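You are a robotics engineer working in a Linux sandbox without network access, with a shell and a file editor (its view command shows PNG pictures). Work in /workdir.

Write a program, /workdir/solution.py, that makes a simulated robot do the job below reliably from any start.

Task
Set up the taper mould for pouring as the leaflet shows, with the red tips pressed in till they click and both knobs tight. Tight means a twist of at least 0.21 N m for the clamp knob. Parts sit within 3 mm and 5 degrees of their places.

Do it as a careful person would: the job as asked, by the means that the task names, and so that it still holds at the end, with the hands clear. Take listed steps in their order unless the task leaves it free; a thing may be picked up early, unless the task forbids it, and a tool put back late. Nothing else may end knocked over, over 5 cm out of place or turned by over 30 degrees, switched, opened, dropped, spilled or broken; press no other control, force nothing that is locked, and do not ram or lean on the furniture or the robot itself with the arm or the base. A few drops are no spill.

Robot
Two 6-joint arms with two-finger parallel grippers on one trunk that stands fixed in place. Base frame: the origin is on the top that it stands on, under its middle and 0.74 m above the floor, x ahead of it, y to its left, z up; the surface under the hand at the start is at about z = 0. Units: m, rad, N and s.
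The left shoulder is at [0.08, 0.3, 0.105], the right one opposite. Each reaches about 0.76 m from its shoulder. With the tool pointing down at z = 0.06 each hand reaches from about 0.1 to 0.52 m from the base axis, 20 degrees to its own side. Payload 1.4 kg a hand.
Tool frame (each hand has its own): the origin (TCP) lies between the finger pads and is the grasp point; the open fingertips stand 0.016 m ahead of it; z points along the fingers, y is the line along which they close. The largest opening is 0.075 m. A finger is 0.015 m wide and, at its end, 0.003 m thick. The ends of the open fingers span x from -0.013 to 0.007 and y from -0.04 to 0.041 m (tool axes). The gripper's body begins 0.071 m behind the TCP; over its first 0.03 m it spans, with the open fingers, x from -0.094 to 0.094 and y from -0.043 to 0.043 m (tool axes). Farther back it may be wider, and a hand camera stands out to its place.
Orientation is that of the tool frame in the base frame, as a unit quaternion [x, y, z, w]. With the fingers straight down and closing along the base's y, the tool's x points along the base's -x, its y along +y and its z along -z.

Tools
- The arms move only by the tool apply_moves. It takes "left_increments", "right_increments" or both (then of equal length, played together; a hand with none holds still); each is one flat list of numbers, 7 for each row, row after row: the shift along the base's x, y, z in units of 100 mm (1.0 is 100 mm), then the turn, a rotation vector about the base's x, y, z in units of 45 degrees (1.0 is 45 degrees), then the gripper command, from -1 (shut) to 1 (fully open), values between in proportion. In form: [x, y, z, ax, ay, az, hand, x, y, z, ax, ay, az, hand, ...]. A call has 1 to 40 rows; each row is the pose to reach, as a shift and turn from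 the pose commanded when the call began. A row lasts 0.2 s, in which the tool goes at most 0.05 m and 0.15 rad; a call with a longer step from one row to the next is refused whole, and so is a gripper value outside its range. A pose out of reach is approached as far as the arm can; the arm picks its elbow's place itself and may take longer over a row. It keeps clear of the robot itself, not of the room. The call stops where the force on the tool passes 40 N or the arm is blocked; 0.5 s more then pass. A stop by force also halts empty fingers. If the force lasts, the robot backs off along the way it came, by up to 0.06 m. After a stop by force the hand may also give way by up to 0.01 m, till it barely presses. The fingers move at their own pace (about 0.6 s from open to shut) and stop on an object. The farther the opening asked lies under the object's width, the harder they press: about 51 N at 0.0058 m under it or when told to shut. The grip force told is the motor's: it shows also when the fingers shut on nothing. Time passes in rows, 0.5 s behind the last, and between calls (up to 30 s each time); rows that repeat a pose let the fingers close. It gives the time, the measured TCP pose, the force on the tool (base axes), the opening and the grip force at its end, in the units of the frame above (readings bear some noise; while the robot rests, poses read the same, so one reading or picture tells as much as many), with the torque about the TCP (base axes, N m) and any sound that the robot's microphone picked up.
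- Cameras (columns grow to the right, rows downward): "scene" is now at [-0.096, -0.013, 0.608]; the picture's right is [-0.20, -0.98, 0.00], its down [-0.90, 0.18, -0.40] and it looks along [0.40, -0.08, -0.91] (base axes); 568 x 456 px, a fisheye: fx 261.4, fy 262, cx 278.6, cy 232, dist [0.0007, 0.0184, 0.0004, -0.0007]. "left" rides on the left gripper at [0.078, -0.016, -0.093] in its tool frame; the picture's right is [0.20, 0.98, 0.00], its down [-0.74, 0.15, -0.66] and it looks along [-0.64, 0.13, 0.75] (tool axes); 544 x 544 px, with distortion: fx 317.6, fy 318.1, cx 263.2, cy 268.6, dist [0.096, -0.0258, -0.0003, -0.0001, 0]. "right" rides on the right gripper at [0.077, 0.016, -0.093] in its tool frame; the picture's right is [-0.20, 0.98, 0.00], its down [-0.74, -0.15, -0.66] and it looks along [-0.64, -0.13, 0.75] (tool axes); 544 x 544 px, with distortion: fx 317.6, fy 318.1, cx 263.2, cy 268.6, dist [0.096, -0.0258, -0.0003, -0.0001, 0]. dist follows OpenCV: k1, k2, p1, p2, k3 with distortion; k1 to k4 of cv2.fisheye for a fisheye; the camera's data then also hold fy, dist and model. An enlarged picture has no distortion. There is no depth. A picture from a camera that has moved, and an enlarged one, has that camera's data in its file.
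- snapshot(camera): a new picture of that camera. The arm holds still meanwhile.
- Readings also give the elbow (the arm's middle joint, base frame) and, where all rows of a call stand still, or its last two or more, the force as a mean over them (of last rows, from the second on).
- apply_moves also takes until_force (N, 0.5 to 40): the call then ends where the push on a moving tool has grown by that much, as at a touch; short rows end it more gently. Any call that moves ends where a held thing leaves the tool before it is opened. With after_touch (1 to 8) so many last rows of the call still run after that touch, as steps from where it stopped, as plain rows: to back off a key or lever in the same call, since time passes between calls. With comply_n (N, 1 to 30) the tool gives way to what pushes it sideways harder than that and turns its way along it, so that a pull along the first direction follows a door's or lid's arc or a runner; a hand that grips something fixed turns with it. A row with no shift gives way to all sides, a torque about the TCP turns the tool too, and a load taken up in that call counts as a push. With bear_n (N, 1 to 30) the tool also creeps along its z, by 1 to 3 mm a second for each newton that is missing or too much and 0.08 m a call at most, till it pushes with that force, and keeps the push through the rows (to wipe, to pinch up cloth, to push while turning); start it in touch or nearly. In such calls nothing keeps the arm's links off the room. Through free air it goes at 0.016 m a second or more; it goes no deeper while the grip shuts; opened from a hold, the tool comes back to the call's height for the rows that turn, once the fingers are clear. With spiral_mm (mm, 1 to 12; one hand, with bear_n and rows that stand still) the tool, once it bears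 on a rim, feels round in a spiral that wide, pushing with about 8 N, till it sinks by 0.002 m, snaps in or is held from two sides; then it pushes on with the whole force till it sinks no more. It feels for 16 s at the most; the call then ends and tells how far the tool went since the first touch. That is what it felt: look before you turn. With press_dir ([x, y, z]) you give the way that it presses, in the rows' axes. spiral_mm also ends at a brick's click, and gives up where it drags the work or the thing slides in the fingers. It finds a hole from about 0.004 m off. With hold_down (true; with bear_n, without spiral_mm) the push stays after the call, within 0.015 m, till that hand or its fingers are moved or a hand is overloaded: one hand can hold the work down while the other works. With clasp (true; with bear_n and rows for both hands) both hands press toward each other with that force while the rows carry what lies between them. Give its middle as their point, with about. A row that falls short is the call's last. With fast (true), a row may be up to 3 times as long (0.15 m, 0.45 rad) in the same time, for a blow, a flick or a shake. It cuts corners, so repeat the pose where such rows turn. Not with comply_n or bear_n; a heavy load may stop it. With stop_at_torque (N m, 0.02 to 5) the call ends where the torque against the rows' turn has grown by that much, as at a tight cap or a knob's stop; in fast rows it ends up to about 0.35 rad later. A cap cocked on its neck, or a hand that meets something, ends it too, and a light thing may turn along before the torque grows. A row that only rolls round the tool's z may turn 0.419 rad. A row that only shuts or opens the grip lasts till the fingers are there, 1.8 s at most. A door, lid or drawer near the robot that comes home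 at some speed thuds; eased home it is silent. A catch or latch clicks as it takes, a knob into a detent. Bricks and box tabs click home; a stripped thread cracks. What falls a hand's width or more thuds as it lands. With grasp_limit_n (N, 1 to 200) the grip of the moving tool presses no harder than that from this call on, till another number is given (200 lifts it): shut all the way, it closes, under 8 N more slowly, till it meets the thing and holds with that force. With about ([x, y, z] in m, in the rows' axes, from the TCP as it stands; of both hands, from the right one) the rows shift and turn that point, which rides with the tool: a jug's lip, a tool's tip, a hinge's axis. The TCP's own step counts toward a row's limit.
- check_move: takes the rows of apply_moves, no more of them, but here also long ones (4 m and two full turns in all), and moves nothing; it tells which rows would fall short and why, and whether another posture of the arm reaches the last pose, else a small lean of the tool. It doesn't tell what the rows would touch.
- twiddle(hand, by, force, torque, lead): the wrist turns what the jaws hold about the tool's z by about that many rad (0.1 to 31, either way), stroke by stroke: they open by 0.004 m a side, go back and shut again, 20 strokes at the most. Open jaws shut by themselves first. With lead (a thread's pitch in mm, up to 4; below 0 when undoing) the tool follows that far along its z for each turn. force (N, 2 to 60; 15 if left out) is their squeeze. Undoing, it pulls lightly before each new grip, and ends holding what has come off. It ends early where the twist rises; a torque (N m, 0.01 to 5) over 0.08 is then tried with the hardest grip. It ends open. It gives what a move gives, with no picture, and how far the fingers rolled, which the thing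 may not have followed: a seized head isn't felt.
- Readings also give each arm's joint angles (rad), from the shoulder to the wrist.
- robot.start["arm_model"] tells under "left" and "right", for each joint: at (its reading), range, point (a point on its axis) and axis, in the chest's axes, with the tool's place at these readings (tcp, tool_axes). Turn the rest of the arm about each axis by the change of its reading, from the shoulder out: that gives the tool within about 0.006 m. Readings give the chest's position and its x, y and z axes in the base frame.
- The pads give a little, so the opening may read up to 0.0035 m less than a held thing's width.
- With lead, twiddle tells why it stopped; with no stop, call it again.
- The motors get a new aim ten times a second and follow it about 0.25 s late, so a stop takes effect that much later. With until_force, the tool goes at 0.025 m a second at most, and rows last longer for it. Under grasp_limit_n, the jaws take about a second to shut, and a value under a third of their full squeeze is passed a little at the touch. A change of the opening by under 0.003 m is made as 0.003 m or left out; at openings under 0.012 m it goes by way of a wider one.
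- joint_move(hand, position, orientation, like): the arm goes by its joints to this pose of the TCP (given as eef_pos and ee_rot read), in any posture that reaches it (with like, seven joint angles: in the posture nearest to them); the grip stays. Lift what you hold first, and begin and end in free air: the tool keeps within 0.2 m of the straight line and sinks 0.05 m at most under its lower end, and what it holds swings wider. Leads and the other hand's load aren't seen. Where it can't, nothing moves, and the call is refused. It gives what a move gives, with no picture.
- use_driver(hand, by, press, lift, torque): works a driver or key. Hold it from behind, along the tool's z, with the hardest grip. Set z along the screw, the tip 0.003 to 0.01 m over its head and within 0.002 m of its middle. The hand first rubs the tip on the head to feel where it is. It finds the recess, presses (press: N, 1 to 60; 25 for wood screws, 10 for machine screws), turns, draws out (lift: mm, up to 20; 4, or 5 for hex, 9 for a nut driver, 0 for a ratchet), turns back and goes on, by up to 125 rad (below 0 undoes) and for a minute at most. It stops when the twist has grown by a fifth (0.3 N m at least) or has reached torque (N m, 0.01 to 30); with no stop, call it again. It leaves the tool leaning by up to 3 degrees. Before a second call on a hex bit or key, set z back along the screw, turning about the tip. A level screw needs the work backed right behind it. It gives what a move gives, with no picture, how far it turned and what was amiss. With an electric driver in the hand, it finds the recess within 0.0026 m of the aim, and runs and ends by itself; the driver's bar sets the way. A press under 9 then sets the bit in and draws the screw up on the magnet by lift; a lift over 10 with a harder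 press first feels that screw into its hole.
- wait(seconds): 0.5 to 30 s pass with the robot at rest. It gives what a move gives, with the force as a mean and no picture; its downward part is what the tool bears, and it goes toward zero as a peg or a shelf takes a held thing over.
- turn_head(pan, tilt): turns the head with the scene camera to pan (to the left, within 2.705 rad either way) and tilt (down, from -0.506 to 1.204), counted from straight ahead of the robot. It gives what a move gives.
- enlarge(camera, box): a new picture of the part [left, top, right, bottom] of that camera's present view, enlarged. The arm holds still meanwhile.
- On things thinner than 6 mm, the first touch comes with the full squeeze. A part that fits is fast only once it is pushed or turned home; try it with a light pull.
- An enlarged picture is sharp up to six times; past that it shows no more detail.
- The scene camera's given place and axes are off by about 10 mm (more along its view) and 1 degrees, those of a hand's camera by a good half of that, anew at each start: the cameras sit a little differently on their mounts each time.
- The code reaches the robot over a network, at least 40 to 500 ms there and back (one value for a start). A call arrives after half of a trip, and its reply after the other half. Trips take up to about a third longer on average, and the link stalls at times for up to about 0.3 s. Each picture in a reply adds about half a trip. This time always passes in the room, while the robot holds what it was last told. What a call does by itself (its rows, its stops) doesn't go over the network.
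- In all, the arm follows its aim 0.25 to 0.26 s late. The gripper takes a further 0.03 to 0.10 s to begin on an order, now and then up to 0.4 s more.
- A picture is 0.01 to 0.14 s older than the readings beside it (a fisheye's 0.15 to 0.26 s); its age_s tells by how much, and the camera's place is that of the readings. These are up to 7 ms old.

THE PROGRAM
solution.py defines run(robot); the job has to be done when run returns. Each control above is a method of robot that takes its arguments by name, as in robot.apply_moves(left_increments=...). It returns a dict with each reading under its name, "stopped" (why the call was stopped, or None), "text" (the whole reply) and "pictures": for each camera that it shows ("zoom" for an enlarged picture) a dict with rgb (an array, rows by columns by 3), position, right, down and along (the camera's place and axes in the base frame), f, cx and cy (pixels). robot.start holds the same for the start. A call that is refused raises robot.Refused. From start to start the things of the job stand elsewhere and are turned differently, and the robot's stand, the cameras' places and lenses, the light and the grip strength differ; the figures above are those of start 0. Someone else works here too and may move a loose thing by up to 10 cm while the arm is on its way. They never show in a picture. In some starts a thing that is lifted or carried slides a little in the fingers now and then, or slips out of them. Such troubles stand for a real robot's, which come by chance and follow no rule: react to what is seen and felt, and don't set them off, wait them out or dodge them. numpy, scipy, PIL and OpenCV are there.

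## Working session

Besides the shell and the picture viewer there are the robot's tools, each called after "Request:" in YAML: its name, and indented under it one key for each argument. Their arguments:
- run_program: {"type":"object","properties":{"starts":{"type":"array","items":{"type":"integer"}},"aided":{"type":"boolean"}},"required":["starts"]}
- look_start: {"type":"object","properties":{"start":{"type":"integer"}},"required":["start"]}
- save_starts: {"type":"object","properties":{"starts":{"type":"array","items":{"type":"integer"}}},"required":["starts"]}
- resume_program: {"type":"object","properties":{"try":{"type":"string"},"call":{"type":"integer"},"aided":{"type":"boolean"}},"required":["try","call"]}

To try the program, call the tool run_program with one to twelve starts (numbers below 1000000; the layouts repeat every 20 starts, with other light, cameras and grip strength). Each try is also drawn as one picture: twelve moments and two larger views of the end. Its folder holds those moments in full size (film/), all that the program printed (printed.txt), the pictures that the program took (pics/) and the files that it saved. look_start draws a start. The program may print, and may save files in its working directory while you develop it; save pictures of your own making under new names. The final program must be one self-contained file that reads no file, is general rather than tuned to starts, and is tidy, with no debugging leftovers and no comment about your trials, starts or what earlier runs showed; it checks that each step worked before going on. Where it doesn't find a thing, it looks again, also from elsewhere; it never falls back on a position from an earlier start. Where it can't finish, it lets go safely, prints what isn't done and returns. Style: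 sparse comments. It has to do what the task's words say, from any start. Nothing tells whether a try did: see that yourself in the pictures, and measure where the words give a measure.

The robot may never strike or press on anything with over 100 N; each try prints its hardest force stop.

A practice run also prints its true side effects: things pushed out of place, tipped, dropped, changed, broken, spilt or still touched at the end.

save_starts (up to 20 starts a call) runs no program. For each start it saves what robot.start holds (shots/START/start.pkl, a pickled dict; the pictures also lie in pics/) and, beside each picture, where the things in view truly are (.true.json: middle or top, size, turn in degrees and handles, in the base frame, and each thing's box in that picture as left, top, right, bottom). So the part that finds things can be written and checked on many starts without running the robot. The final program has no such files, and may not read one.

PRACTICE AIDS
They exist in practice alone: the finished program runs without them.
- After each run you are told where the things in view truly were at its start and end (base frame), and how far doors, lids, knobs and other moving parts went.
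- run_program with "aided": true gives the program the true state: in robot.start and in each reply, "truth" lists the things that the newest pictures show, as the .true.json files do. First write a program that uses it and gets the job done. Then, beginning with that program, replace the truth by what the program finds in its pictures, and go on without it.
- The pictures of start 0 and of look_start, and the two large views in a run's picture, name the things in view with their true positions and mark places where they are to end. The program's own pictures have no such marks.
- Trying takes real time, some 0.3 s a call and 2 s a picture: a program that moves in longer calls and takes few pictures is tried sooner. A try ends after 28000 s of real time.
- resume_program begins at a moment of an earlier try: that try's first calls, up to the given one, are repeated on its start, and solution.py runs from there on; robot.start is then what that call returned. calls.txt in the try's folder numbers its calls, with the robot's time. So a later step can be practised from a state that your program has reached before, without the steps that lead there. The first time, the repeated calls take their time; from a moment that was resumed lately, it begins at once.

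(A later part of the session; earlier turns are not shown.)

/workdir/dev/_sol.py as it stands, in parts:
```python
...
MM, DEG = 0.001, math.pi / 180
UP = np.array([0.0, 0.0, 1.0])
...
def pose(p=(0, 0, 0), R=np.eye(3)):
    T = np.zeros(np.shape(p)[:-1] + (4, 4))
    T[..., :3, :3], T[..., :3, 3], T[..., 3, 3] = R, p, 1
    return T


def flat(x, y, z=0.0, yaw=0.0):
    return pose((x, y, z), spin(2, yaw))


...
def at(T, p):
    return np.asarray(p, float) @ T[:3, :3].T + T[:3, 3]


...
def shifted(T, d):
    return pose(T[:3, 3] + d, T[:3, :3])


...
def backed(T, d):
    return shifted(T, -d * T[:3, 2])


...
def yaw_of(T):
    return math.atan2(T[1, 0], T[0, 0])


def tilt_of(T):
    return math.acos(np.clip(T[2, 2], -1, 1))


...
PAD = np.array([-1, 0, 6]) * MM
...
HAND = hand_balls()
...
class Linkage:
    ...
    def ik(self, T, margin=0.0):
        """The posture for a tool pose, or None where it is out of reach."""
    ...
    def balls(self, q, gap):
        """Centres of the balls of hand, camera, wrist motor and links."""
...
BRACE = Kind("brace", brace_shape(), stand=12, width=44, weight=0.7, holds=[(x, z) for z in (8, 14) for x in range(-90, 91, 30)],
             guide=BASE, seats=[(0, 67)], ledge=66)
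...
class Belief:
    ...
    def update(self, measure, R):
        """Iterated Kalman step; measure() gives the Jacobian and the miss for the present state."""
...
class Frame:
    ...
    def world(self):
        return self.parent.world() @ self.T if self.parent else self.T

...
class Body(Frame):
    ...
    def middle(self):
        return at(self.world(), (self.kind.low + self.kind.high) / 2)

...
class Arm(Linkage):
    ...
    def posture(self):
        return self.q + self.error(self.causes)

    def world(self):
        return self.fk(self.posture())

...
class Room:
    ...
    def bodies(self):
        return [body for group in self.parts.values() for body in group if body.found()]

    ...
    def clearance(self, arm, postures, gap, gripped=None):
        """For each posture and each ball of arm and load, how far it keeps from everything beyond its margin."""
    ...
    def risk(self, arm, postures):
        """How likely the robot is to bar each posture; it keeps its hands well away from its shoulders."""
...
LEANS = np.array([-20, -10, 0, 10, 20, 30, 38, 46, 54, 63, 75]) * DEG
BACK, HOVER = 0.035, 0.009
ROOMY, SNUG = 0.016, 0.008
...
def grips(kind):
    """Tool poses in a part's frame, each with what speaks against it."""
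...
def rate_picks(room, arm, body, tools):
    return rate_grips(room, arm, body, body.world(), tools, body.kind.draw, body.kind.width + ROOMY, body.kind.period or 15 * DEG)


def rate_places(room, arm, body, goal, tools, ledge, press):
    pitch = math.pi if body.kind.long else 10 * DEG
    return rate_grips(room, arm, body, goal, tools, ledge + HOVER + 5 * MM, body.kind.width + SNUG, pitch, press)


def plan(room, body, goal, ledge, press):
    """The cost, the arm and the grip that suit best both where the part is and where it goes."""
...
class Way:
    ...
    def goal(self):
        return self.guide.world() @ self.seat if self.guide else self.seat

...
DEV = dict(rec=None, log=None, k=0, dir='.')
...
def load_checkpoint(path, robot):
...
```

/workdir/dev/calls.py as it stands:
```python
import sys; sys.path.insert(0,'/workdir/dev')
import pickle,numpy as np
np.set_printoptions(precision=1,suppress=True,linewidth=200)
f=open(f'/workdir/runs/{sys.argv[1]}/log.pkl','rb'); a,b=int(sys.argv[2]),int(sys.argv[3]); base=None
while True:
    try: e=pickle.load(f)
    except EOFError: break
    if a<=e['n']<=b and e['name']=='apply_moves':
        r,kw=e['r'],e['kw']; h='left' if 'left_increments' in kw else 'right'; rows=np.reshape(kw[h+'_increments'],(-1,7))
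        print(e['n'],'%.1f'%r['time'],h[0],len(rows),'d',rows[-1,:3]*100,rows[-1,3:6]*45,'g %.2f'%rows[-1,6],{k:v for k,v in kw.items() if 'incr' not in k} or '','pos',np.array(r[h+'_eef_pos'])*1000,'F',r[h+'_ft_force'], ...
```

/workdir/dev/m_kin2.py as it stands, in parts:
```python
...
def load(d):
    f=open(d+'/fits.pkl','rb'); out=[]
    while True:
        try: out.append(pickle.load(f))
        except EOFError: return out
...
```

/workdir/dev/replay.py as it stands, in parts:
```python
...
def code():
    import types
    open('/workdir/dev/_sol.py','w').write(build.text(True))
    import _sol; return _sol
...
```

```bash
cd /workdir && cat > dev/t_20.py <<'EOF'
from replay import *
S=code(); globals().update({k:v for k,v in S.__dict__.items() if not k.startswith('__')}); DEV['dir']='/workdir/rp'
import types
robot=types.SimpleNamespace(Refused=KeyError,check_move=lambda **k:dict(text=""))
job=load_checkpoint('/workdir/runs/032_start20/cp0260.pkl',robot); room=job.room; room.park=lambda *a:0
b=room.parts[BRACE][0]; goal=room.base.world()@pose(BRACE.seats[0])
print(b.world()[:3,3],yaw_of(b.world())/DEG, goal[:3,3],yaw_of(goal)/DEG)
tools,costs=zip(*grips(BRACE))
for arm in room.arms:
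    print(arm.hand,arm.errors[0]/DEG,arm.upper,arm.posture())
    p=np.array([x[0] for x in rate_picks(room,arm,b,tools)]).reshape(-1,len(LEANS))
    q=np.array([x[0] for x in rate_places(room,arm,b,goal,tools,BRACE.ledge,BRACE.press)]).reshape(-1,len(LEANS))
    print(np.c_[p,q].round(0))
room.barred={a:[] for a in room.arms}
print(plan(room,b,goal,BRACE.ledge,BRACE.press)[:2])
for x in room.bodies(): print(x.kind.name,x.middle(),yaw_of(x.world())/DEG)
print(room.walls.solids)
EOF
cd dev && python3 t_20.py; cat replay.py; cd ..; python3 dev/calls.py 032_start30 511 517
```

```text
[ 0.45 -0.36  0.01] 95.17831943338126 [ 0.25 -0.2   0.07] -89.46450385729023
left [-1.85 -0.83  1.02  0.33 -2.65 -0.04] 0.26031299189456647 [ 0.   -0.71  1.6   0.3   1.57 -0.01]
[[inf inf inf inf inf inf inf inf inf inf inf inf inf inf inf  2.  1.  8. inf inf inf inf]
 [inf inf inf inf inf inf inf inf inf inf inf inf inf inf inf inf  2.  3.  9. inf inf inf]
 [inf inf inf inf inf inf inf inf inf inf inf inf inf inf inf inf inf inf inf inf inf inf]
 [inf inf inf inf inf inf inf inf inf inf inf inf inf inf inf inf inf inf inf inf inf inf]
 [inf inf inf inf inf inf inf inf inf inf inf inf inf inf inf inf inf inf inf inf inf inf]
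 [inf inf inf inf inf inf inf inf inf inf inf inf inf inf inf inf inf inf  2.  2. inf inf]
 [inf inf inf inf inf inf inf inf inf inf inf inf inf inf inf inf inf inf inf  2. inf inf]
 [inf inf inf inf inf inf inf inf inf inf inf inf inf inf inf  2.  1.  3. inf inf inf inf]
 [inf inf inf inf inf inf inf inf inf inf inf inf inf inf inf inf  1.  2.  4. 10. inf inf]
 [inf inf inf inf inf inf inf inf inf inf inf inf inf inf inf inf inf inf inf inf inf inf]
 [inf inf inf inf inf inf inf inf inf inf inf inf inf inf inf inf inf inf inf inf inf inf]
 [inf inf inf inf inf inf inf inf inf inf inf inf inf inf inf inf inf inf inf inf inf inf]
 [inf inf inf inf inf inf inf inf inf inf inf inf inf inf inf inf inf inf  2.  2.  4. inf]
 [inf inf inf inf inf inf inf inf inf inf inf inf inf inf inf inf inf inf inf  2.  4. inf]]
right [ 0.66 -0.59 -0.27 -0.87 -0.48 -0.89] 0.2613669683900119 [ 0.14 -0.26  2.24  1.1   1.44 -0.98]
[[inf inf inf inf inf inf inf inf inf inf inf inf inf inf inf inf inf inf inf inf inf inf]
 [inf inf inf inf inf inf inf inf inf inf inf  3.  4. inf inf inf inf inf inf inf inf inf]
 [inf inf inf inf inf inf inf inf inf inf inf  2.  3. inf  2. inf inf inf inf inf inf inf]
 [inf inf inf inf inf inf inf inf inf inf inf  2.  3. inf  2.  2. inf inf inf inf inf inf]
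 [inf inf inf inf inf inf inf inf inf inf inf inf inf inf  2.  1.  1.  6. inf inf inf inf]
 [inf inf inf inf inf inf inf inf inf inf inf inf inf inf  1.  1.  1.  1.  1.  1. inf inf]
 [inf inf inf inf inf inf inf inf inf inf inf inf inf inf  2.  1.  1.  1.  1.  1. inf inf]
 [inf inf inf inf inf inf inf inf inf inf inf inf inf inf inf inf inf inf inf inf inf inf]
 [inf inf inf inf inf inf inf inf inf inf inf  3.  4. inf inf inf inf inf inf inf inf inf]
 [inf inf inf inf inf inf inf inf inf inf inf  3.  3. inf inf inf inf inf inf inf inf inf]
 [inf inf inf inf inf inf inf inf inf inf inf  3. inf inf  2.  2. inf inf inf inf inf inf]
 [inf inf inf inf inf inf inf inf inf inf inf inf inf inf  2.  1.  1.  3. inf inf inf inf]
 [inf inf inf inf inf inf inf inf inf inf inf inf inf inf  2.  1.  1.  1.  1.  1.  4. inf]
 [inf inf inf inf inf inf inf inf inf inf inf inf inf inf  2.  1.  1.  1.  1.  1.  4. inf]]
(np.float64(inf), <_sol.Arm object at 0x7f62f2db8590>)
base [ 0.25 -0.2   0.07] -89.46450385729023
tube rack [0.32 0.13 0.  ] 88.31539795356548
pin block [ 0.27 -0.5   0.03] 93.9511455468912
brace rest [ 0.43 -0.38  0.01] 93.21737077812253
tip [ 0.25 -0.24  0.02] 30.20316402955712
tip [ 0.25 -0.16  0.02] -29.91034631822285
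tip [ 0.25 -0.28  0.02] 20.003866285700692
tip [ 0.25 -0.2   0.02] 10.096143337519118
tip [ 0.25 -0.12  0.02] -19.89501310692249
brace [ 0.45 -0.36  0.02] 95.17831943338126
tube [0.32 0.03 0.06] 88.31539795356548
tube [0.32 0.08 0.06] 88.31539795356548
tube [0.32 0.13 0.06] 88.31539795356548
tube [0.32 0.17 0.06] 88.31539795356548
tube [0.33 0.22 0.06] 88.31539795356548
trough [0.43 0.03 0.01] 85.22565199761807
knob [ 0.1  -0.58  0.01] -1.1328750186759917
knob [ 0.19 -0.67  0.01] -15.419650737060076
bridge [ 0.36 -0.22  0.01] 89.87643755064657
pin [ 0.28 -0.59  0.09] 93.9511455468912
pin [ 0.27 -0.54  0.08] 93.9511455468912
pin [ 0.27 -0.5   0.08] 93.9511455468912
pin [ 0.27 -0.45  0.08] 93.9511455468912
pin [ 0.27 -0.41  0.08] 93.9511455468912
[(array([1.09, 0.  , 0.75]), array([0.41, 1.5 , 0.75]), False), (array([0.5 , 0.95, 0.75]), array([1.  , 0.55, 0.75]), False), (array([ 0.42, -1.17,  0.04]), array([0.25, 0.33, 0.04]), False), (array([ 0.09, -1.16, -0.01]), array([0.59, 0.34, 0.01]), False), (array([ 0.59, -0.22,  0.03]), array([0.1 , 0.22, 0.03]), False), (array([ 0.59, -0.22,  0.08]), array([0.1 , 0.22, 0.03]), False), (array([ 0.59, -0.22,  0.12]), array([0.1 , 0.22, 0.02]), False), (array([ 0.6 , -0.22,  0.17]), array([0.09, 0.22, 0.03]), False), (array([ 0.6 , -0.22,  0.23]), array([0.09, 0.22, 0.02]), False), (array([ 0.6 , -0.22,  0.28]), array([0.08, 0.22, 0.02]), False)]
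"""replay.py RUN: feeds a recorded run's replies to the present code (valid while the calls are the same)"""
import sys,os,glob,shutil; sys.path.insert(0,'/workdir/dev')
import rec,build,cv2
class End(BaseException): pass
class Replay:
    replay=True
    class Refused(Exception): pass
    def __init__(s,run): s.log=rec.load(run); s.k=0; s.start=s.get()
    def get(s):
        r=dict(s.log[s.k]['r']); r['pictures']={c:dict(p,rgb=cv2.imread(p['file'])[...,::-1].copy()) for c,p in r['pictures'].items() if os.path.exists(p.get('file',''))}; s.k+=1; return r
    def __getattr__(s,name):
        def g(**kw):
            if s.k>=len(s.log) or s.log[s.k]['name']!=name: raise End(f'call {s.k}: {name}')
            return s.get()
        return g
def code():
    import types
    open('/workdir/dev/_sol.py','w').write(build.text(True))
    import _sol; return _sol
if __name__=='__main__':
    S=code(); shutil.rmtree('/workdir/rp',ignore_errors=True); os.makedirs('/workdir/rp'); S.DEV['dir']='/workdir/rp'
    for a in sys.argv[2:]: exec(a,S.__dict__)
    try: S.run(Replay(sys.argv[1]))
    except End as e: print('replay ended at',e)
511 638.6 l 2 d [0. 0. 0.] [0. 0. 0.] g -1.00 {'grasp_limit_n': 45} pos [383.8 509.5  27.5] F [-1.2, -0.8, 1.1] M [0.22, -0.09, 0.04] gap 52.0 42.2 
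512 639.9 l 3 d [ 4.4 -0.7 27.7] [ 0.1 -1.8 -0.3] g -1.00  pos [382.8 508.   34.4] F [0.6, -1.0, -3.5] M [0.18, -0.03, 0.01] gap 52.0 41.8 
514 647.5 l 27 d [-138.8 -300.4  179.6] [  16.4  -13.6 -159.1] g -1.00  pos [226.9 165.4 240.9] F [-3.1, -15.7, 3.1] M [-0.56, 1.01, 3.66] gap 65.3 52.7 
515 649.0 l 4 d [ 15.1  -6.8 -62. ] [ 8.1  7.9 -9.8] g -1.00  pos [212.9 135.1 209.6] F [-0.6, -4.8, -1.7] M [0.04, 0.4, 0.97] gap 58.8 15.4 stopped in row 4 (left hand): the arm was blocked; the commanded pose is now the measured one
516 654.1 l 19 d [ 67.8 161.4 383.5] [-28.6 -99.8  55.8] g -1.00  pos [310.2 309.7 561.3] F [0.3, -1.6, -3.2] M [-0.03, 0.19, 0.0] gap 51.7 39.2 
```

View /workdir/runs/032_start20/film.png

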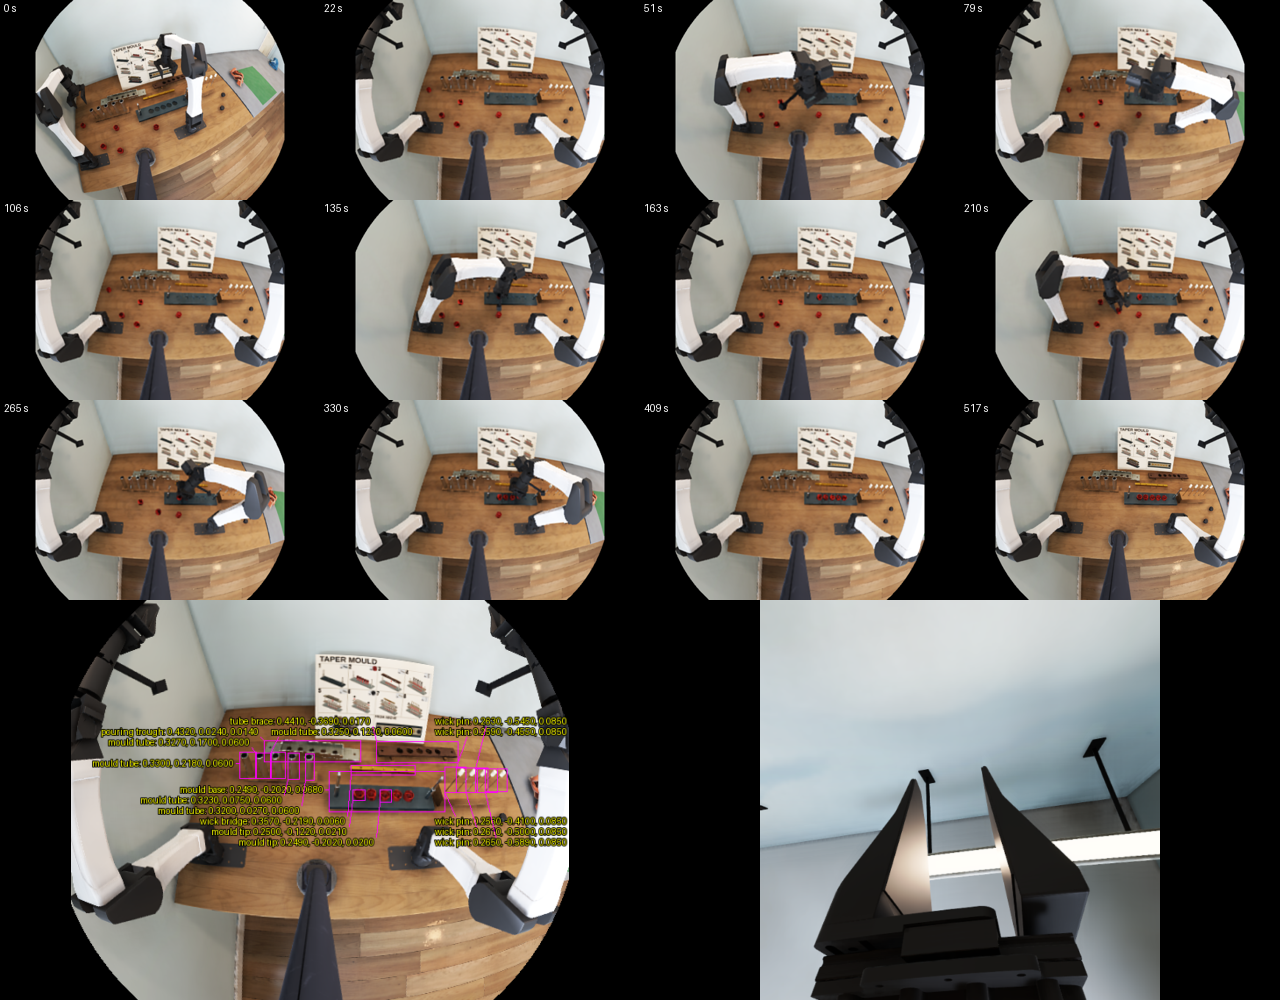

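```bash
cd /workdir/dev && cat >> t_20.py <<'EOF'
arm=room.arms[1]
T=b.world()
for k,G in enumerate(tools[:77]):
  for turn in (0,math.pi):
    tool=T@flat(0,0,0,turn)@G
    qs=[arm.ik(P,0.04) for P in (shifted(tool,BRACE.draw*UP),tool,backed(tool,BACK))]
    if all(q is not None for q in qs):
        d=room.clearance(arm,np.array(qs),BRACE.width+ROOMY,b); i=np.unravel_index(d.argmin(),d.shape)
        print(at(G,PAD)[0]/MM,180-tilt_of(G)/DEG,turn,'d %.1f'%(d.min()/MM),i,len(HAND),arm.balls(qs[i[0]],.06)[i[1]],room.risk(arm,np.array(qs)),qs[1])
EOF
python3 t_20.py | tail -n +58 | cut -c1-220 | head -70
```

```text
-90.0 19.99999999999997 0 d -33.1 (np.int64(1), np.int64(73)) 72 [ 0.5  -0.36  0.17] [0. 0. 0.] [-0.14  0.52  1.66  0.88  1.91 -1.81]
-90.0 19.99999999999997 3.141592653589793 d -35.1 (np.int64(2), np.int64(73)) 72 [ 0.5  -0.4   0.19] [0. 0. 0.] [-0.19  0.59  1.56  1.1   1.23  1.28]
-90.0 9.999999999999972 0 d -35.1 (np.int64(1), np.int64(73)) 72 [ 0.5  -0.39  0.18] [0. 0. 0.] [-0.21  0.54  1.57  0.98  1.74 -1.87]
-90.0 9.999999999999972 3.141592653589793 d -32.6 (np.int64(1), np.int64(73)) 72 [ 0.5  -0.35  0.18] [0. 0. 0.] [-0.12  0.53  1.59  1.07  1.4   1.36]
-90.0 0.0 0 d -37.0 (np.int64(1), np.int64(73)) 72 [ 0.5  -0.42  0.19] [0. 0. 0.] [-0.27  0.58  1.47  1.1   1.57 -1.94]
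-90.0 0.0 3.141592653589793 d -30.3 (np.int64(1), np.int64(73)) 72 [ 0.49 -0.32  0.19] [0. 0. 0.] [-0.04  0.49  1.61  1.05  1.57  1.44]
-90.0 10.000000000000028 0 d -21.1 (np.int64(1), np.int64(73)) 72 [ 0.5  -0.46  0.19] [0. 0. 0.] [-0.34  0.64  1.34  1.23  1.41 -2.01]
-90.0 10.000000000000028 3.141592653589793 d -27.6 (np.int64(1), np.int64(73)) 72 [ 0.49 -0.28  0.2 ] [0. 0. 0.] [0.04 0.47 1.61 1.05 1.74 1.52]
-90.0 20.0 3.141592653589793 d -24.5 (np.int64(1), np.int64(73)) 72 [ 0.49 -0.25  0.2 ] [0. 0. 0.] [0.12 0.47 1.61 1.07 1.92 1.6 ]
-90.0 30.0 3.141592653589793 d -21.0 (np.int64(0), np.int64(73)) 72 [ 0.48 -0.22  0.2 ] [0. 0. 0.] [0.2  0.5  1.59 1.11 2.09 1.69]
-90.0 38.0 3.141592653589793 d -17.9 (np.int64(0), np.int64(73)) 72 [ 0.48 -0.19  0.19] [0. 0. 0.] [0.26 0.54 1.57 1.16 2.22 1.78]
-90.0 46.0 3.141592653589793 d -19.7 (np.int64(1), np.int64(73)) 72 [ 0.48 -0.17  0.16] [0. 0. 0.] [0.31 0.6  1.53 1.24 2.35 1.88]
-60.0 19.99999999999997 0 d -30.9 (np.int64(1), np.int64(73)) 72 [ 0.49 -0.33  0.17] [0. 0. 0.] [-0.06  0.51  1.68  0.9   1.91 -1.73]
-60.0 19.99999999999997 3.141592653589793 d -36.8 (np.int64(2), np.int64(73)) 72 [ 0.5  -0.43  0.19] [0. 0. 0.] [-0.26  0.63  1.49  1.15  1.24  1.2 ]
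-60.0 9.999999999999972 0 d -33.0 (np.int64(1), np.int64(73)) 72 [ 0.5  -0.36  0.18] [0. 0. 0.] [-0.13  0.51  1.61  0.98  1.74 -1.8 ]
-60.0 9.999999999999972 3.141592653589793 d -34.7 (np.int64(1), np.int64(73)) 72 [ 0.5  -0.39  0.18] [0. 0. 0.] [-0.19  0.56  1.54  1.1   1.4   1.28]
-60.0 0.0 0 d -35.1 (np.int64(1), np.int64(73)) 72 [ 0.5  -0.39  0.19] [0. 0. 0.] [-0.2   0.54  1.53  1.08  1.57 -1.87]
-60.0 0.0 3.141592653589793 d -32.7 (np.int64(1), np.int64(73)) 72 [ 0.5  -0.35  0.19] [0. 0. 0.] [-0.12  0.51  1.58  1.06  1.57  1.36]
-60.0 10.000000000000028 0 d -36.9 (np.int64(1), np.int64(73)) 72 [ 0.5  -0.42  0.19] [0. 0. 0.] [-0.28  0.59  1.43  1.19  1.41 -1.94]
-60.0 10.000000000000028 3.141592653589793 d -30.3 (np.int64(1), np.int64(73)) 72 [ 0.49 -0.32  0.2 ] [0. 0. 0.] [-0.04  0.48  1.6   1.04  1.74  1.44]
-59.99999999999999 20.0 3.141592653589793 d -27.5 (np.int64(1), np.int64(73)) 72 [ 0.49 -0.28  0.2 ] [0. 0. 0.] [0.04 0.47 1.62 1.04 1.92 1.52]
-60.0 30.0 3.141592653589793 d -24.4 (np.int64(1), np.int64(73)) 72 [ 0.49 -0.25  0.19] [0. 0. 0.] [0.12 0.48 1.62 1.06 2.09 1.6 ]
-59.99999999999999 38.0 3.141592653589793 d -21.8 (np.int64(0), np.int64(73)) 72 [ 0.49 -0.22  0.19] [0. 0. 0.] [0.18 0.51 1.61 1.09 2.23 1.68]
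-60.0 46.0 3.141592653589793 d -21.4 (np.int64(1), np.int64(73)) 72 [ 0.48 -0.2   0.16] [0. 0. 0.] [0.24 0.56 1.59 1.14 2.36 1.78]
-30.0 19.99999999999997 0 d -28.3 (np.int64(0), np.int64(73)) 72 [ 0.49 -0.29  0.18] [0. 0. 0.] [ 0.01  0.5   1.69  0.92  1.92 -1.65]
-30.0 19.99999999999997 3.141592653589793 d -29.8 (np.int64(1), np.int64(73)) 72 [ 0.5  -0.45  0.16] [0. 0. 0.] [-0.32  0.68  1.41  1.2   1.25  1.13]
-30.0 9.999999999999972 0 d -30.7 (np.int64(1), np.int64(73)) 72 [ 0.49 -0.32  0.18] [0. 0. 0.] [-0.06  0.49  1.64  0.99  1.74 -1.72]
-30.0 9.999999999999972 3.141592653589793 d -36.6 (np.int64(1), np.int64(73)) 72 [ 0.5  -0.42  0.18] [0. 0. 0.] [-0.26  0.6   1.48  1.13  1.41  1.21]
-30.0 0.0 0 d -33.0 (np.int64(1), np.int64(73)) 72 [ 0.5  -0.36  0.19] [0. 0. 0.] [-0.13  0.51  1.57  1.06  1.57 -1.79]
-30.0 0.0 3.141592653589793 d -34.8 (np.int64(1), np.int64(73)) 72 [ 0.5  -0.39  0.19] [0. 0. 0.] [-0.19  0.54  1.53  1.07  1.57  1.29]
-30.0 10.000000000000028 0 d -35.1 (np.int64(1), np.int64(73)) 72 [ 0.5  -0.39  0.19] [0. 0. 0.] [-0.21  0.55  1.49  1.15  1.4  -1.87]
-30.0 10.000000000000028 3.141592653589793 d -32.6 (np.int64(1), np.int64(73)) 72 [ 0.5  -0.35  0.2 ] [0. 0. 0.] [-0.12  0.49  1.58  1.03  1.74  1.36]
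-30.0 20.0 0 d -36.7 (np.int64(1), np.int64(73)) 72 [ 0.5  -0.43  0.19] [0. 0. 0.] [-0.28  0.62  1.39  1.27  1.25 -1.96]
-30.0 20.0 3.141592653589793 d -30.1 (np.int64(1), np.int64(73)) 72 [ 0.49 -0.32  0.2 ] [0. 0. 0.] [-0.04  0.47  1.62  1.01  1.92  1.43]
-30.0 30.0 3.141592653589793 d -27.4 (np.int64(1), np.int64(73)) 72 [ 0.49 -0.28  0.19] [0. 0. 0.] [0.04 0.47 1.64 1.   2.09 1.51]
-30.0 38.0 3.141592653589793 d -25.1 (np.int64(0), np.int64(73)) 72 [ 0.49 -0.26  0.19] [0. 0. 0.] [0.1  0.49 1.65 1.02 2.23 1.58]
-30.0 46.0 3.141592653589793 d -22.7 (np.int64(0), np.int64(73)) 72 [ 0.49 -0.23  0.18] [0. 0. 0.] [0.16 0.52 1.64 1.05 2.37 1.67]
-30.0 54.0 3.141592653589793 d -27.4 (np.int64(1), np.int64(73)) 72 [ 0.48 -0.21  0.15] [0. 0. 0.] [0.21 0.58 1.62 1.1  2.5  1.77]
0.0 19.99999999999997 0 d -25.4 (np.int64(0), np.int64(73)) 72 [ 0.49 -0.26  0.18] [0. 0. 0.] [ 0.09  0.51  1.68  0.96  1.92 -1.57]
0.0 19.99999999999997 3.141592653589793 d -24.6 (np.int64(1), np.int64(49)) 72 [ 0.49 -0.41  0.04] [0. 0. 0.] [-0.39  0.74  1.31  1.26  1.26  1.07]
0.0 9.999999999999972 0 d -28.1 (np.int64(0), np.int64(73)) 72 [ 0.49 -0.29  0.19] [0. 0. 0.] [ 0.02  0.49  1.65  1.    1.74 -1.64]
0.0 9.999999999999972 3.141592653589793 d -26.8 (np.int64(1), np.int64(73)) 72 [ 0.5  -0.45  0.18] [0. 0. 0.] [-0.33  0.65  1.4   1.17  1.41  1.14]
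0.0 0.0 0 d -30.6 (np.int64(1), np.int64(73)) 72 [ 0.49 -0.32  0.19] [0. 0. 0.] [-0.05  0.49  1.6   1.05  1.57 -1.72]
0.0 0.0 3.141592653589793 d -36.7 (np.int64(1), np.int64(73)) 72 [ 0.5  -0.42  0.19] [0. 0. 0.] [-0.27  0.57  1.48  1.1   1.57  1.22]
0.0 10.000000000000028 0 d -33.0 (np.int64(1), np.int64(73)) 72 [ 0.5  -0.36  0.2 ] [0. 0. 0.] [-0.13  0.52  1.54  1.12  1.4  -1.8 ]
0.0 10.000000000000028 3.141592653589793 d -34.7 (np.int64(1), np.int64(73)) 72 [ 0.5  -0.39  0.2 ] [0. 0. 0.] [-0.19  0.52  1.54  1.03  1.74  1.28]
0.0 20.0 0 d -34.9 (np.int64(1), np.int64(73)) 72 [ 0.5  -0.39  0.19] [0. 0. 0.] [-0.21  0.57  1.47  1.22  1.24 -1.89]
0.0 20.0 3.141592653589793 d -32.5 (np.int64(1), np.int64(73)) 72 [ 0.5  -0.35  0.2 ] [0. 0. 0.] [-0.12  0.48  1.6   0.99  1.91  1.35]
0.0 30.0 3.141592653589793 d -30.0 (np.int64(1), np.int64(73)) 72 [ 0.49 -0.32  0.19] [0. 0. 0.] [-0.04  0.47  1.64  0.96  2.09  1.42]
0.0 38.0 3.141592653589793 d -28.0 (np.int64(1), np.int64(73)) 72 [ 0.49 -0.29  0.18] [0. 0. 0.] [0.02 0.48 1.67 0.95 2.23 1.48]
0.0 46.0 3.141592653589793 d -26.0 (np.int64(0), np.int64(73)) 72 [ 0.49 -0.27  0.18] [0. 0. 0.] [0.08 0.5  1.68 0.95 2.37 1.55]
0.0 54.0 3.141592653589793 d -30.8 (np.int64(1), np.int64(73)) 72 [ 0.49 -0.24  0.15] [0. 0. 0.] [0.13 0.54 1.68 0.98 2.51 1.64]
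0.0 63.0 3.141592653589793 d -31.1 (np.int64(1), np.int64(72)) 72 [ 0.45 -0.23 -0.01] [0. 0. 0.] [0.18 0.61 1.66 1.06 2.66 1.77]
30.0 19.99999999999997 0 d -22.2 (np.int64(0), np.int64(73)) 72 [ 0.49 -0.23  0.18] [0. 0. 0.] [ 0.17  0.52  1.66  0.99  1.92 -1.48]
30.0 9.999999999999972 0 d -25.1 (np.int64(0), np.int64(73)) 72 [ 0.49 -0.26  0.19] [0. 0. 0.] [ 0.1   0.49  1.65  1.01  1.74 -1.56]
30.0 9.999999999999972 3.141592653589793 d -21.5 (np.int64(1), np.int64(61)) 72 [ 0.5  -0.42  0.06] [0. 0. 0.] [-0.39  0.71  1.3   1.22  1.42  1.08]
30.0 0.0 0 d -28.0 (np.int64(1), np.int64(73)) 72 [ 0.49 -0.29  0.19] [0. 0. 0.] [ 0.02  0.48  1.62  1.04  1.57 -1.64]
30.0 0.0 3.141592653589793 d -26.0 (np.int64(1), np.int64(73)) 72 [ 0.5  -0.45  0.19] [0. 0. 0.] [-0.33  0.62  1.4   1.12  1.57  1.15]
30.0 10.000000000000028 0 d -30.7 (np.int64(1), np.int64(73)) 72 [ 0.49 -0.32  0.2 ] [0. 0. 0.] [-0.06  0.49  1.58  1.1   1.4  -1.72]
30.0 10.000000000000028 3.141592653589793 d -36.6 (np.int64(1), np.int64(73)) 72 [ 0.5  -0.42  0.2 ] [0. 0. 0.] [-0.26  0.55  1.49  1.04  1.73  1.21]
30.0 20.0 0 d -33.0 (np.int64(1), np.int64(73)) 72 [ 0.5  -0.36  0.19] [0. 0. 0.] [-0.13  0.53  1.53  1.17  1.23 -1.81]
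30.0 20.0 3.141592653589793 d -34.3 (np.int64(1), np.int64(73)) 72 [ 0.5  -0.38  0.2 ] [0. 0. 0.] [-0.19  0.5   1.57  0.97  1.9   1.27]
30.0 30.0 0 d -34.5 (np.int64(1), np.int64(73)) 72 [ 0.5  -0.39  0.18] [0. 0. 0.] [-0.21  0.59  1.45  1.27  1.07 -1.91]
30.0 30.0 3.141592653589793 d -32.2 (np.int64(1), np.int64(73)) 72 [ 0.5  -0.35  0.2 ] [0. 0. 0.] [-0.12  0.48  1.63  0.92  2.08  1.33]
30.0 38.0 3.141592653589793 d -30.4 (np.int64(1), np.int64(73)) 72 [ 0.49 -0.32  0.19] [0. 0. 0.] [-0.06  0.47  1.67  0.88  2.22  1.39]
30.0 46.0 3.141592653589793 d -28.6 (np.int64(1), np.int64(73)) 72 [ 0.49 -0.3   0.18] [0. 0. 0.] [0.   0.48 1.71 0.86 2.37 1.44]
30.0 54.0 3.141592653589793 d -30.5 (np.int64(1), np.int64(73)) 72 [ 0.49 -0.28  0.16] [0. 0. 0.] [0.05 0.51 1.73 0.86 2.51 1.51]
30.0 63.0 3.141592653589793 d -32.4 (np.int64(0), np.int64(73)) 72 [ 0.49 -0.25  0.15] [0. 0. 0.] [0.11 0.56 1.73 0.88 2.67 1.6 ]
60.0 19.99999999999997 0 d -20.6 (np.int64(1), np.int64(73)) 72 [ 0.48 -0.19  0.16] [0. 0. 0.] [ 0.25  0.54  1.63  1.03  1.91 -1.4 ]
60.0 9.999999999999972 0 d -21.9 (np.int64(0), np.int64(73)) 72 [ 0.49 -0.22  0.19] [0. 0. 0.] [ 0.18  0.5   1.64  1.03  1.74 -1.48]
```

```bash
cd /workdir && ls runs/032_start20/pics | head -30; cat runs/032_start20/pics/$(ls runs/032_start20/pics | grep json | sed -n 8p); head -30 runs/032_start20/notes.txt | cut -c1-200; grep -n "leaflet" runs/032*/notes.txt
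```

```text
000_left.json
000_left.png
000_right.json
000_right.png
000_scene.json
000_scene.png
005_scene.json
005_scene.png
006_zoom.json
006_zoom.png
007_zoom.json
007_zoom.png
008_zoom.json
008_zoom.png
009_zoom.json
009_zoom.png
010_zoom.json
010_zoom.png
011_zoom.json
011_zoom.png
012_zoom.json
012_zoom.png
013_zoom.json
013_zoom.png
014_zoom.json
014_zoom.png
016_zoom.json
016_zoom.png
017_zoom.json
017_zoom.png
{"position": [-0.0901, 0.0001, 0.6117], "right": [0.0015, -1.0, 0.0], "down": [-0.8912, -0.0014, -0.4537], "along": [0.4537, 0.0007, -0.8912], "f": 472.8, "cx": 801.2, "cy": 143.5, "age_s": 0.206}[12 10s] walls 675.0000000000007 396.00000000000114 -818.9999999999999
[13 10s]   see#1 scene base n=412 shown=1.00 share=0.98 chi=2 [ 0.2  4.7 -2.5] [-0.8 -0.6 -1.5]
[14 10s]   see#2 scene pin block n=305 shown=1.00 share=0.99 chi=5 [ 3.5 -0.4 -1.4] [ 0.4 -0.1 -1.1]
[15 10s]   see#3 scene tube rack n=364 shown=1.00 share=0.98 chi=2 [  3.1 -10.2   0.1] [-0.  -0.1 -0.7]
[16 10s]   see#4 scene trough n=332 shown=0.99 share=0.98 chi=4 [ 7.6 -4.7 -0. ] [-0.1  0.  -0.7]
[17 10s]   see#5 scene brace n=305 shown=1.00 share=0.87 chi=2 [ -3.5 -12.6   0.1] [ 0.  -0.   0.3]
[18 10s]   see#6 scene bridge n=138 shown=1.00 share=0.94 chi=1 [-2.1 -2.3  0. ] [-0.   0.   0.9]
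[19 10s]   see#7 scene tip n=58 shown=1.00 share=0.96 chi=5 [1.2 4.  0.1] [ 0. -0. -0.]
[20 10s]   see#8 scene tip n=58 shown=1.00 share=0.85 chi=3 [0.1 0.9 0.1] [ 0.  0. -0.]
[21 10s]   see#9 scene tip n=58 shown=1.00 share=0.99 chi=6 [-0.  -0.3  0.1] [-0. -0.  0.]
[22 10s]   see#10 scene tip n=58 shown=1.00 share=1.00 chi=5 [3.5 1.6 0. ] [ 0. -0. -0.]
[23 10s]   see#11 scene tip n=58 shown=1.00 share=0.98 chi=3 [ 4.1  6.7 -0.1] [ 0. -0. -0.]
[24 10s]   see#12 scene knob n=61 shown=0.95 share=0.73 chi=1 [ 0.1  0.  -0.2] [ 0.  -0.  -3.1]
[25 10s]   see#13 scene knob n=64 shown=1.00 share=0.83 chi=4 [-0.2  1.2 -0.3] [  0.   -0.  -17.4]
[25 10s] leaflet 489.0000000000005 -428.9999999999996 -2.9999999999992255
[25 10s]     base [ 238.  -209.2   69.1] yaw -91.4 tilt 0.0 sd [3.6 3.7 0.1] true [ 249. -202.   68.] -90.0 0
[25 10s]     tube rack [318.6 114.8   5. ] yaw 86.4 tilt 0.0 sd [3.7 4.2 0.1]
[25 10s]     pin block [ 245.5 -506.9   26. ] yaw 92.0 tilt 0.1 sd [3.7 4.9 0.1]
[25 10s]     brace rest [ 426.8 -378.6    6. ] yaw 93.2 tilt 0.0 sd [0. 0. 0.]
[25 10s]     tip [126.  206.6  12. ] yaw -0.0 tilt 0.0 sd [4.5 3.6 0.1]
[25 10s]     tip [ 74.3 114.   12. ] yaw 0.0 tilt 0.0 sd [4.1 3.7 0.1]
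[25 10s]     tip [ 131.4 -118.1   12. ] yaw -0.0 tilt 0.0 sd [3.6 3.6 0.1]
[25 10s]     tip [212.6 102.9  12. ] yaw -0.0 tilt 0.0 sd [4.1 3.6 0.1] true [219. 109.  12.] -159.0 0
[25 10s]     tip [306.3 330.2  12. ] yaw 0.0 tilt 0.0 sd [5.2 3.7 0.1] true [309. 338.  12.] 142.0 0
[25 10s]     brace [ 426.8 -378.6   16.5] yaw 93.2 tilt 0.0 sd [4.1 4.3 0.1] true [ 441. -369.   17.] -86.0 0
[25 10s]     tube [312.6  18.9  59.6] yaw 86.4 tilt 0.0 sd [3.7 3.9 0.2] true [320.  27.  60.] -93.0 0
[25 10s]     tube [315.6  66.8  59.6] yaw 86.4 tilt 0.0 sd [3.7 4.  0.2] true [323.  75.  60.] -93.0 0
[25 10s]     tube [318.6 114.7  59.6] yaw 86.4 tilt 0.0 sd [3.7 4.2 0.1] true [325. 123.  60.] -93.0 0
[25 10s]     tube [321.6 162.6  59.6] yaw 86.4 tilt 0.0 sd [3.7 4.4 0.2] true [327. 170.  60.] -93.0 0
[25 10s]     tube [324.7 210.5  59.6] yaw 86.4 tilt 0.0 sd [3.7 4.6 0.2] true [330. 218.  60.] -93.0 0
runs/032_start20/notes.txt:15:[25 10s] leaflet 489.0000000000005 -428.9999999999996 -2.9999999999992255
runs/032_start28/notes.txt:16:[26 10s] leaflet 558.0000000000006 -152.99999999999935 282.000000000001
runs/032_start30/notes.txt:15:[25 10s] leaflet 444.0000000000005 66.00000000000084 504.0000000000012
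runs/032_start31/notes.txt:15:[25 10s] leaflet 507.00000000000057 -281.9999999999995 147.00000000000102
runs/032_start32/notes.txt:15:[25 10s] leaflet 549.0000000000006 -272.99999999999943 144.0000000000009
runs/032_start34/notes.txt:19:[29 11s] leaflet 570.0000000000006 -188.99999999999937 240.000000000001
runs/032_start38/notes.txt:14:[25 10s] leaflet 471.0000000000005 -38.999999999999254 405.000000000001
runs/032_start39/notes.txt:17:[28 10s] leaflet 546.0000000000006 -29.99999999999925 399.00000000000125
```

```bash
cd /workdir && python3 - <<'EOF'
import cv2,json
for r in ('032_start20','032_start28'):
    im=cv2.imread(f'runs/{r}/pics/005_scene.png'); print(im.shape, json.load(open(f'runs/{r}/pics/005_scene.json')))
a=[cv2.resize(cv2.imread(f'runs/{r}/pics/005_scene.png')[30:200,x:x+200],None,fx=4,fy=4,interpolation=cv2.INTER_CUBIC) for r,x in (('032_start20',250),('032_start28',160))]
import numpy as np
cv2.imwrite('/tmp/lf.png',np.hstack(a))
EOF
```

```text
(456, 568, 3) {'position': [-0.0901, 0.0001, 0.6117], 'right': [0.0015, -1.0, 0.0], 'down': [-0.8912, -0.0014, -0.4537], 'along': [0.4537, 0.0007, -0.8912], 'f': 261.4, 'cx': 278.6, 'cy': 232.0, 'fy': 262.0, 'dist': [0.0007, 0.0184, 0.0004, -0.0007], 'model': 'fisheye', 'age_s': 0.201}
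(456, 568, 3) {'position': [-0.0901, 0.0, 0.6117], 'right': [0.0006, -1.0, 0.0], 'down': [-0.8913, -0.0005, -0.4535], 'along': [0.4535, 0.0003, -0.8913], 'f': 261.4, 'cx': 278.6, 'cy': 232.0, 'fy': 262.0, 'dist': [0.0007, 0.0184, 0.0004, -0.0007], 'model': 'fisheye', 'age_s': 0.248}
```

View /tmp/lf.png

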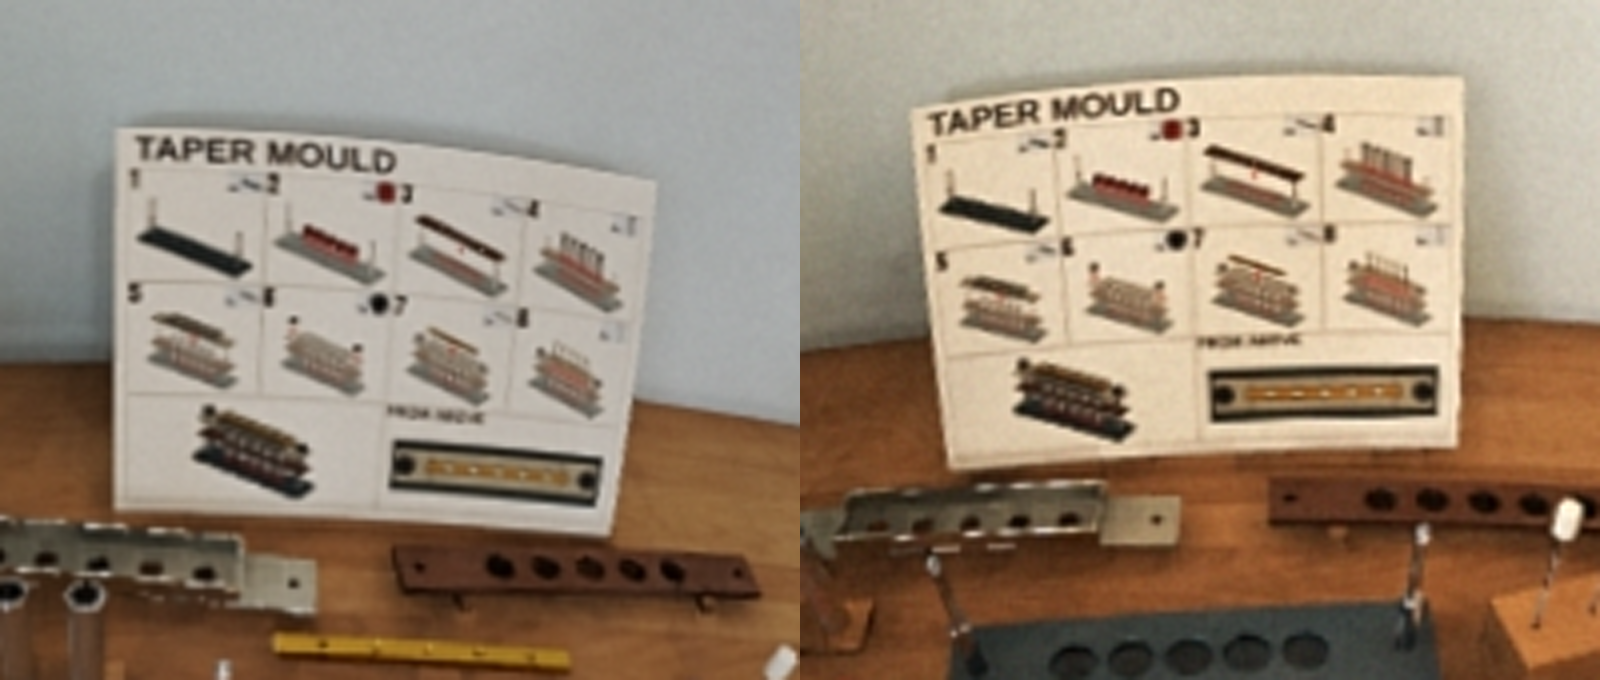

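```bash
cd /workdir && python3 - <<'EOF'
import numpy as np,json
from scipy.optimize import least_squares
for r,x0,off,C in (('032_start20',250,0,[(114,508),(610,535),(657,182),(116,127)]),('032_start28',160,800,[(950,470),(1456,447),(1465,77),(912,108)])):
    j=json.load(open(f'runs/{r}/pics/005_scene.json')); R=np.array([j['right'],j['down'],j['along']]); e=np.array(j['position'])
    uv=(np.array(C,float)-[off,0]+.5)/4-.5+[x0,30]
    def proj(P):
        P=(P-e)@R.T; a=np.arctan2(np.hypot(P[:,0],P[:,1]),P[:,2]); d=a*(1+j['dist'][0]*a**2+j['dist'][1]*a**4)
        return np.array([j['cx'],j['cy']])+np.array([j['f'],j['fy']])*P[:,:2]/np.hypot(P[:,0],P[:,1])[:,None]*d[:,None]
    def f(p):
        x,y,yaw,lean,w,h=p; u=np.array([np.sin(yaw),-np.cos(yaw),0]); b=np.array([np.cos(yaw),np.sin(yaw),0]); v=np.sin(lean)*b+np.cos(lean)*np.array([0,0,1])
        c=np.array([x,y,0.003]); return (proj(np.array([c-u*w/2,c+u*w/2,c+u*w/2+v*h,c-u*w/2+v*h]))-uv).ravel()
    s=least_squares(f,[.5,0,0,.3,.4,.3]); print(s.x.round(3),np.degrees(s.x[2:4]),s.fun.round(2))
EOF
```

```text
[ 0.484 -0.208 -0.01   0.547  0.421  0.299] [-0.55908522 31.34517436] [-0.03  0.13  0.01 -0.14 -0.04  0.19  0.03 -0.18]
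[0.552 0.063 0.046 0.516 0.43  0.309] [ 2.65602794 29.54658551] [ 0.12  0.05  0.15 -0.06 -0.16  0.34 -0.16 -0.34]
```

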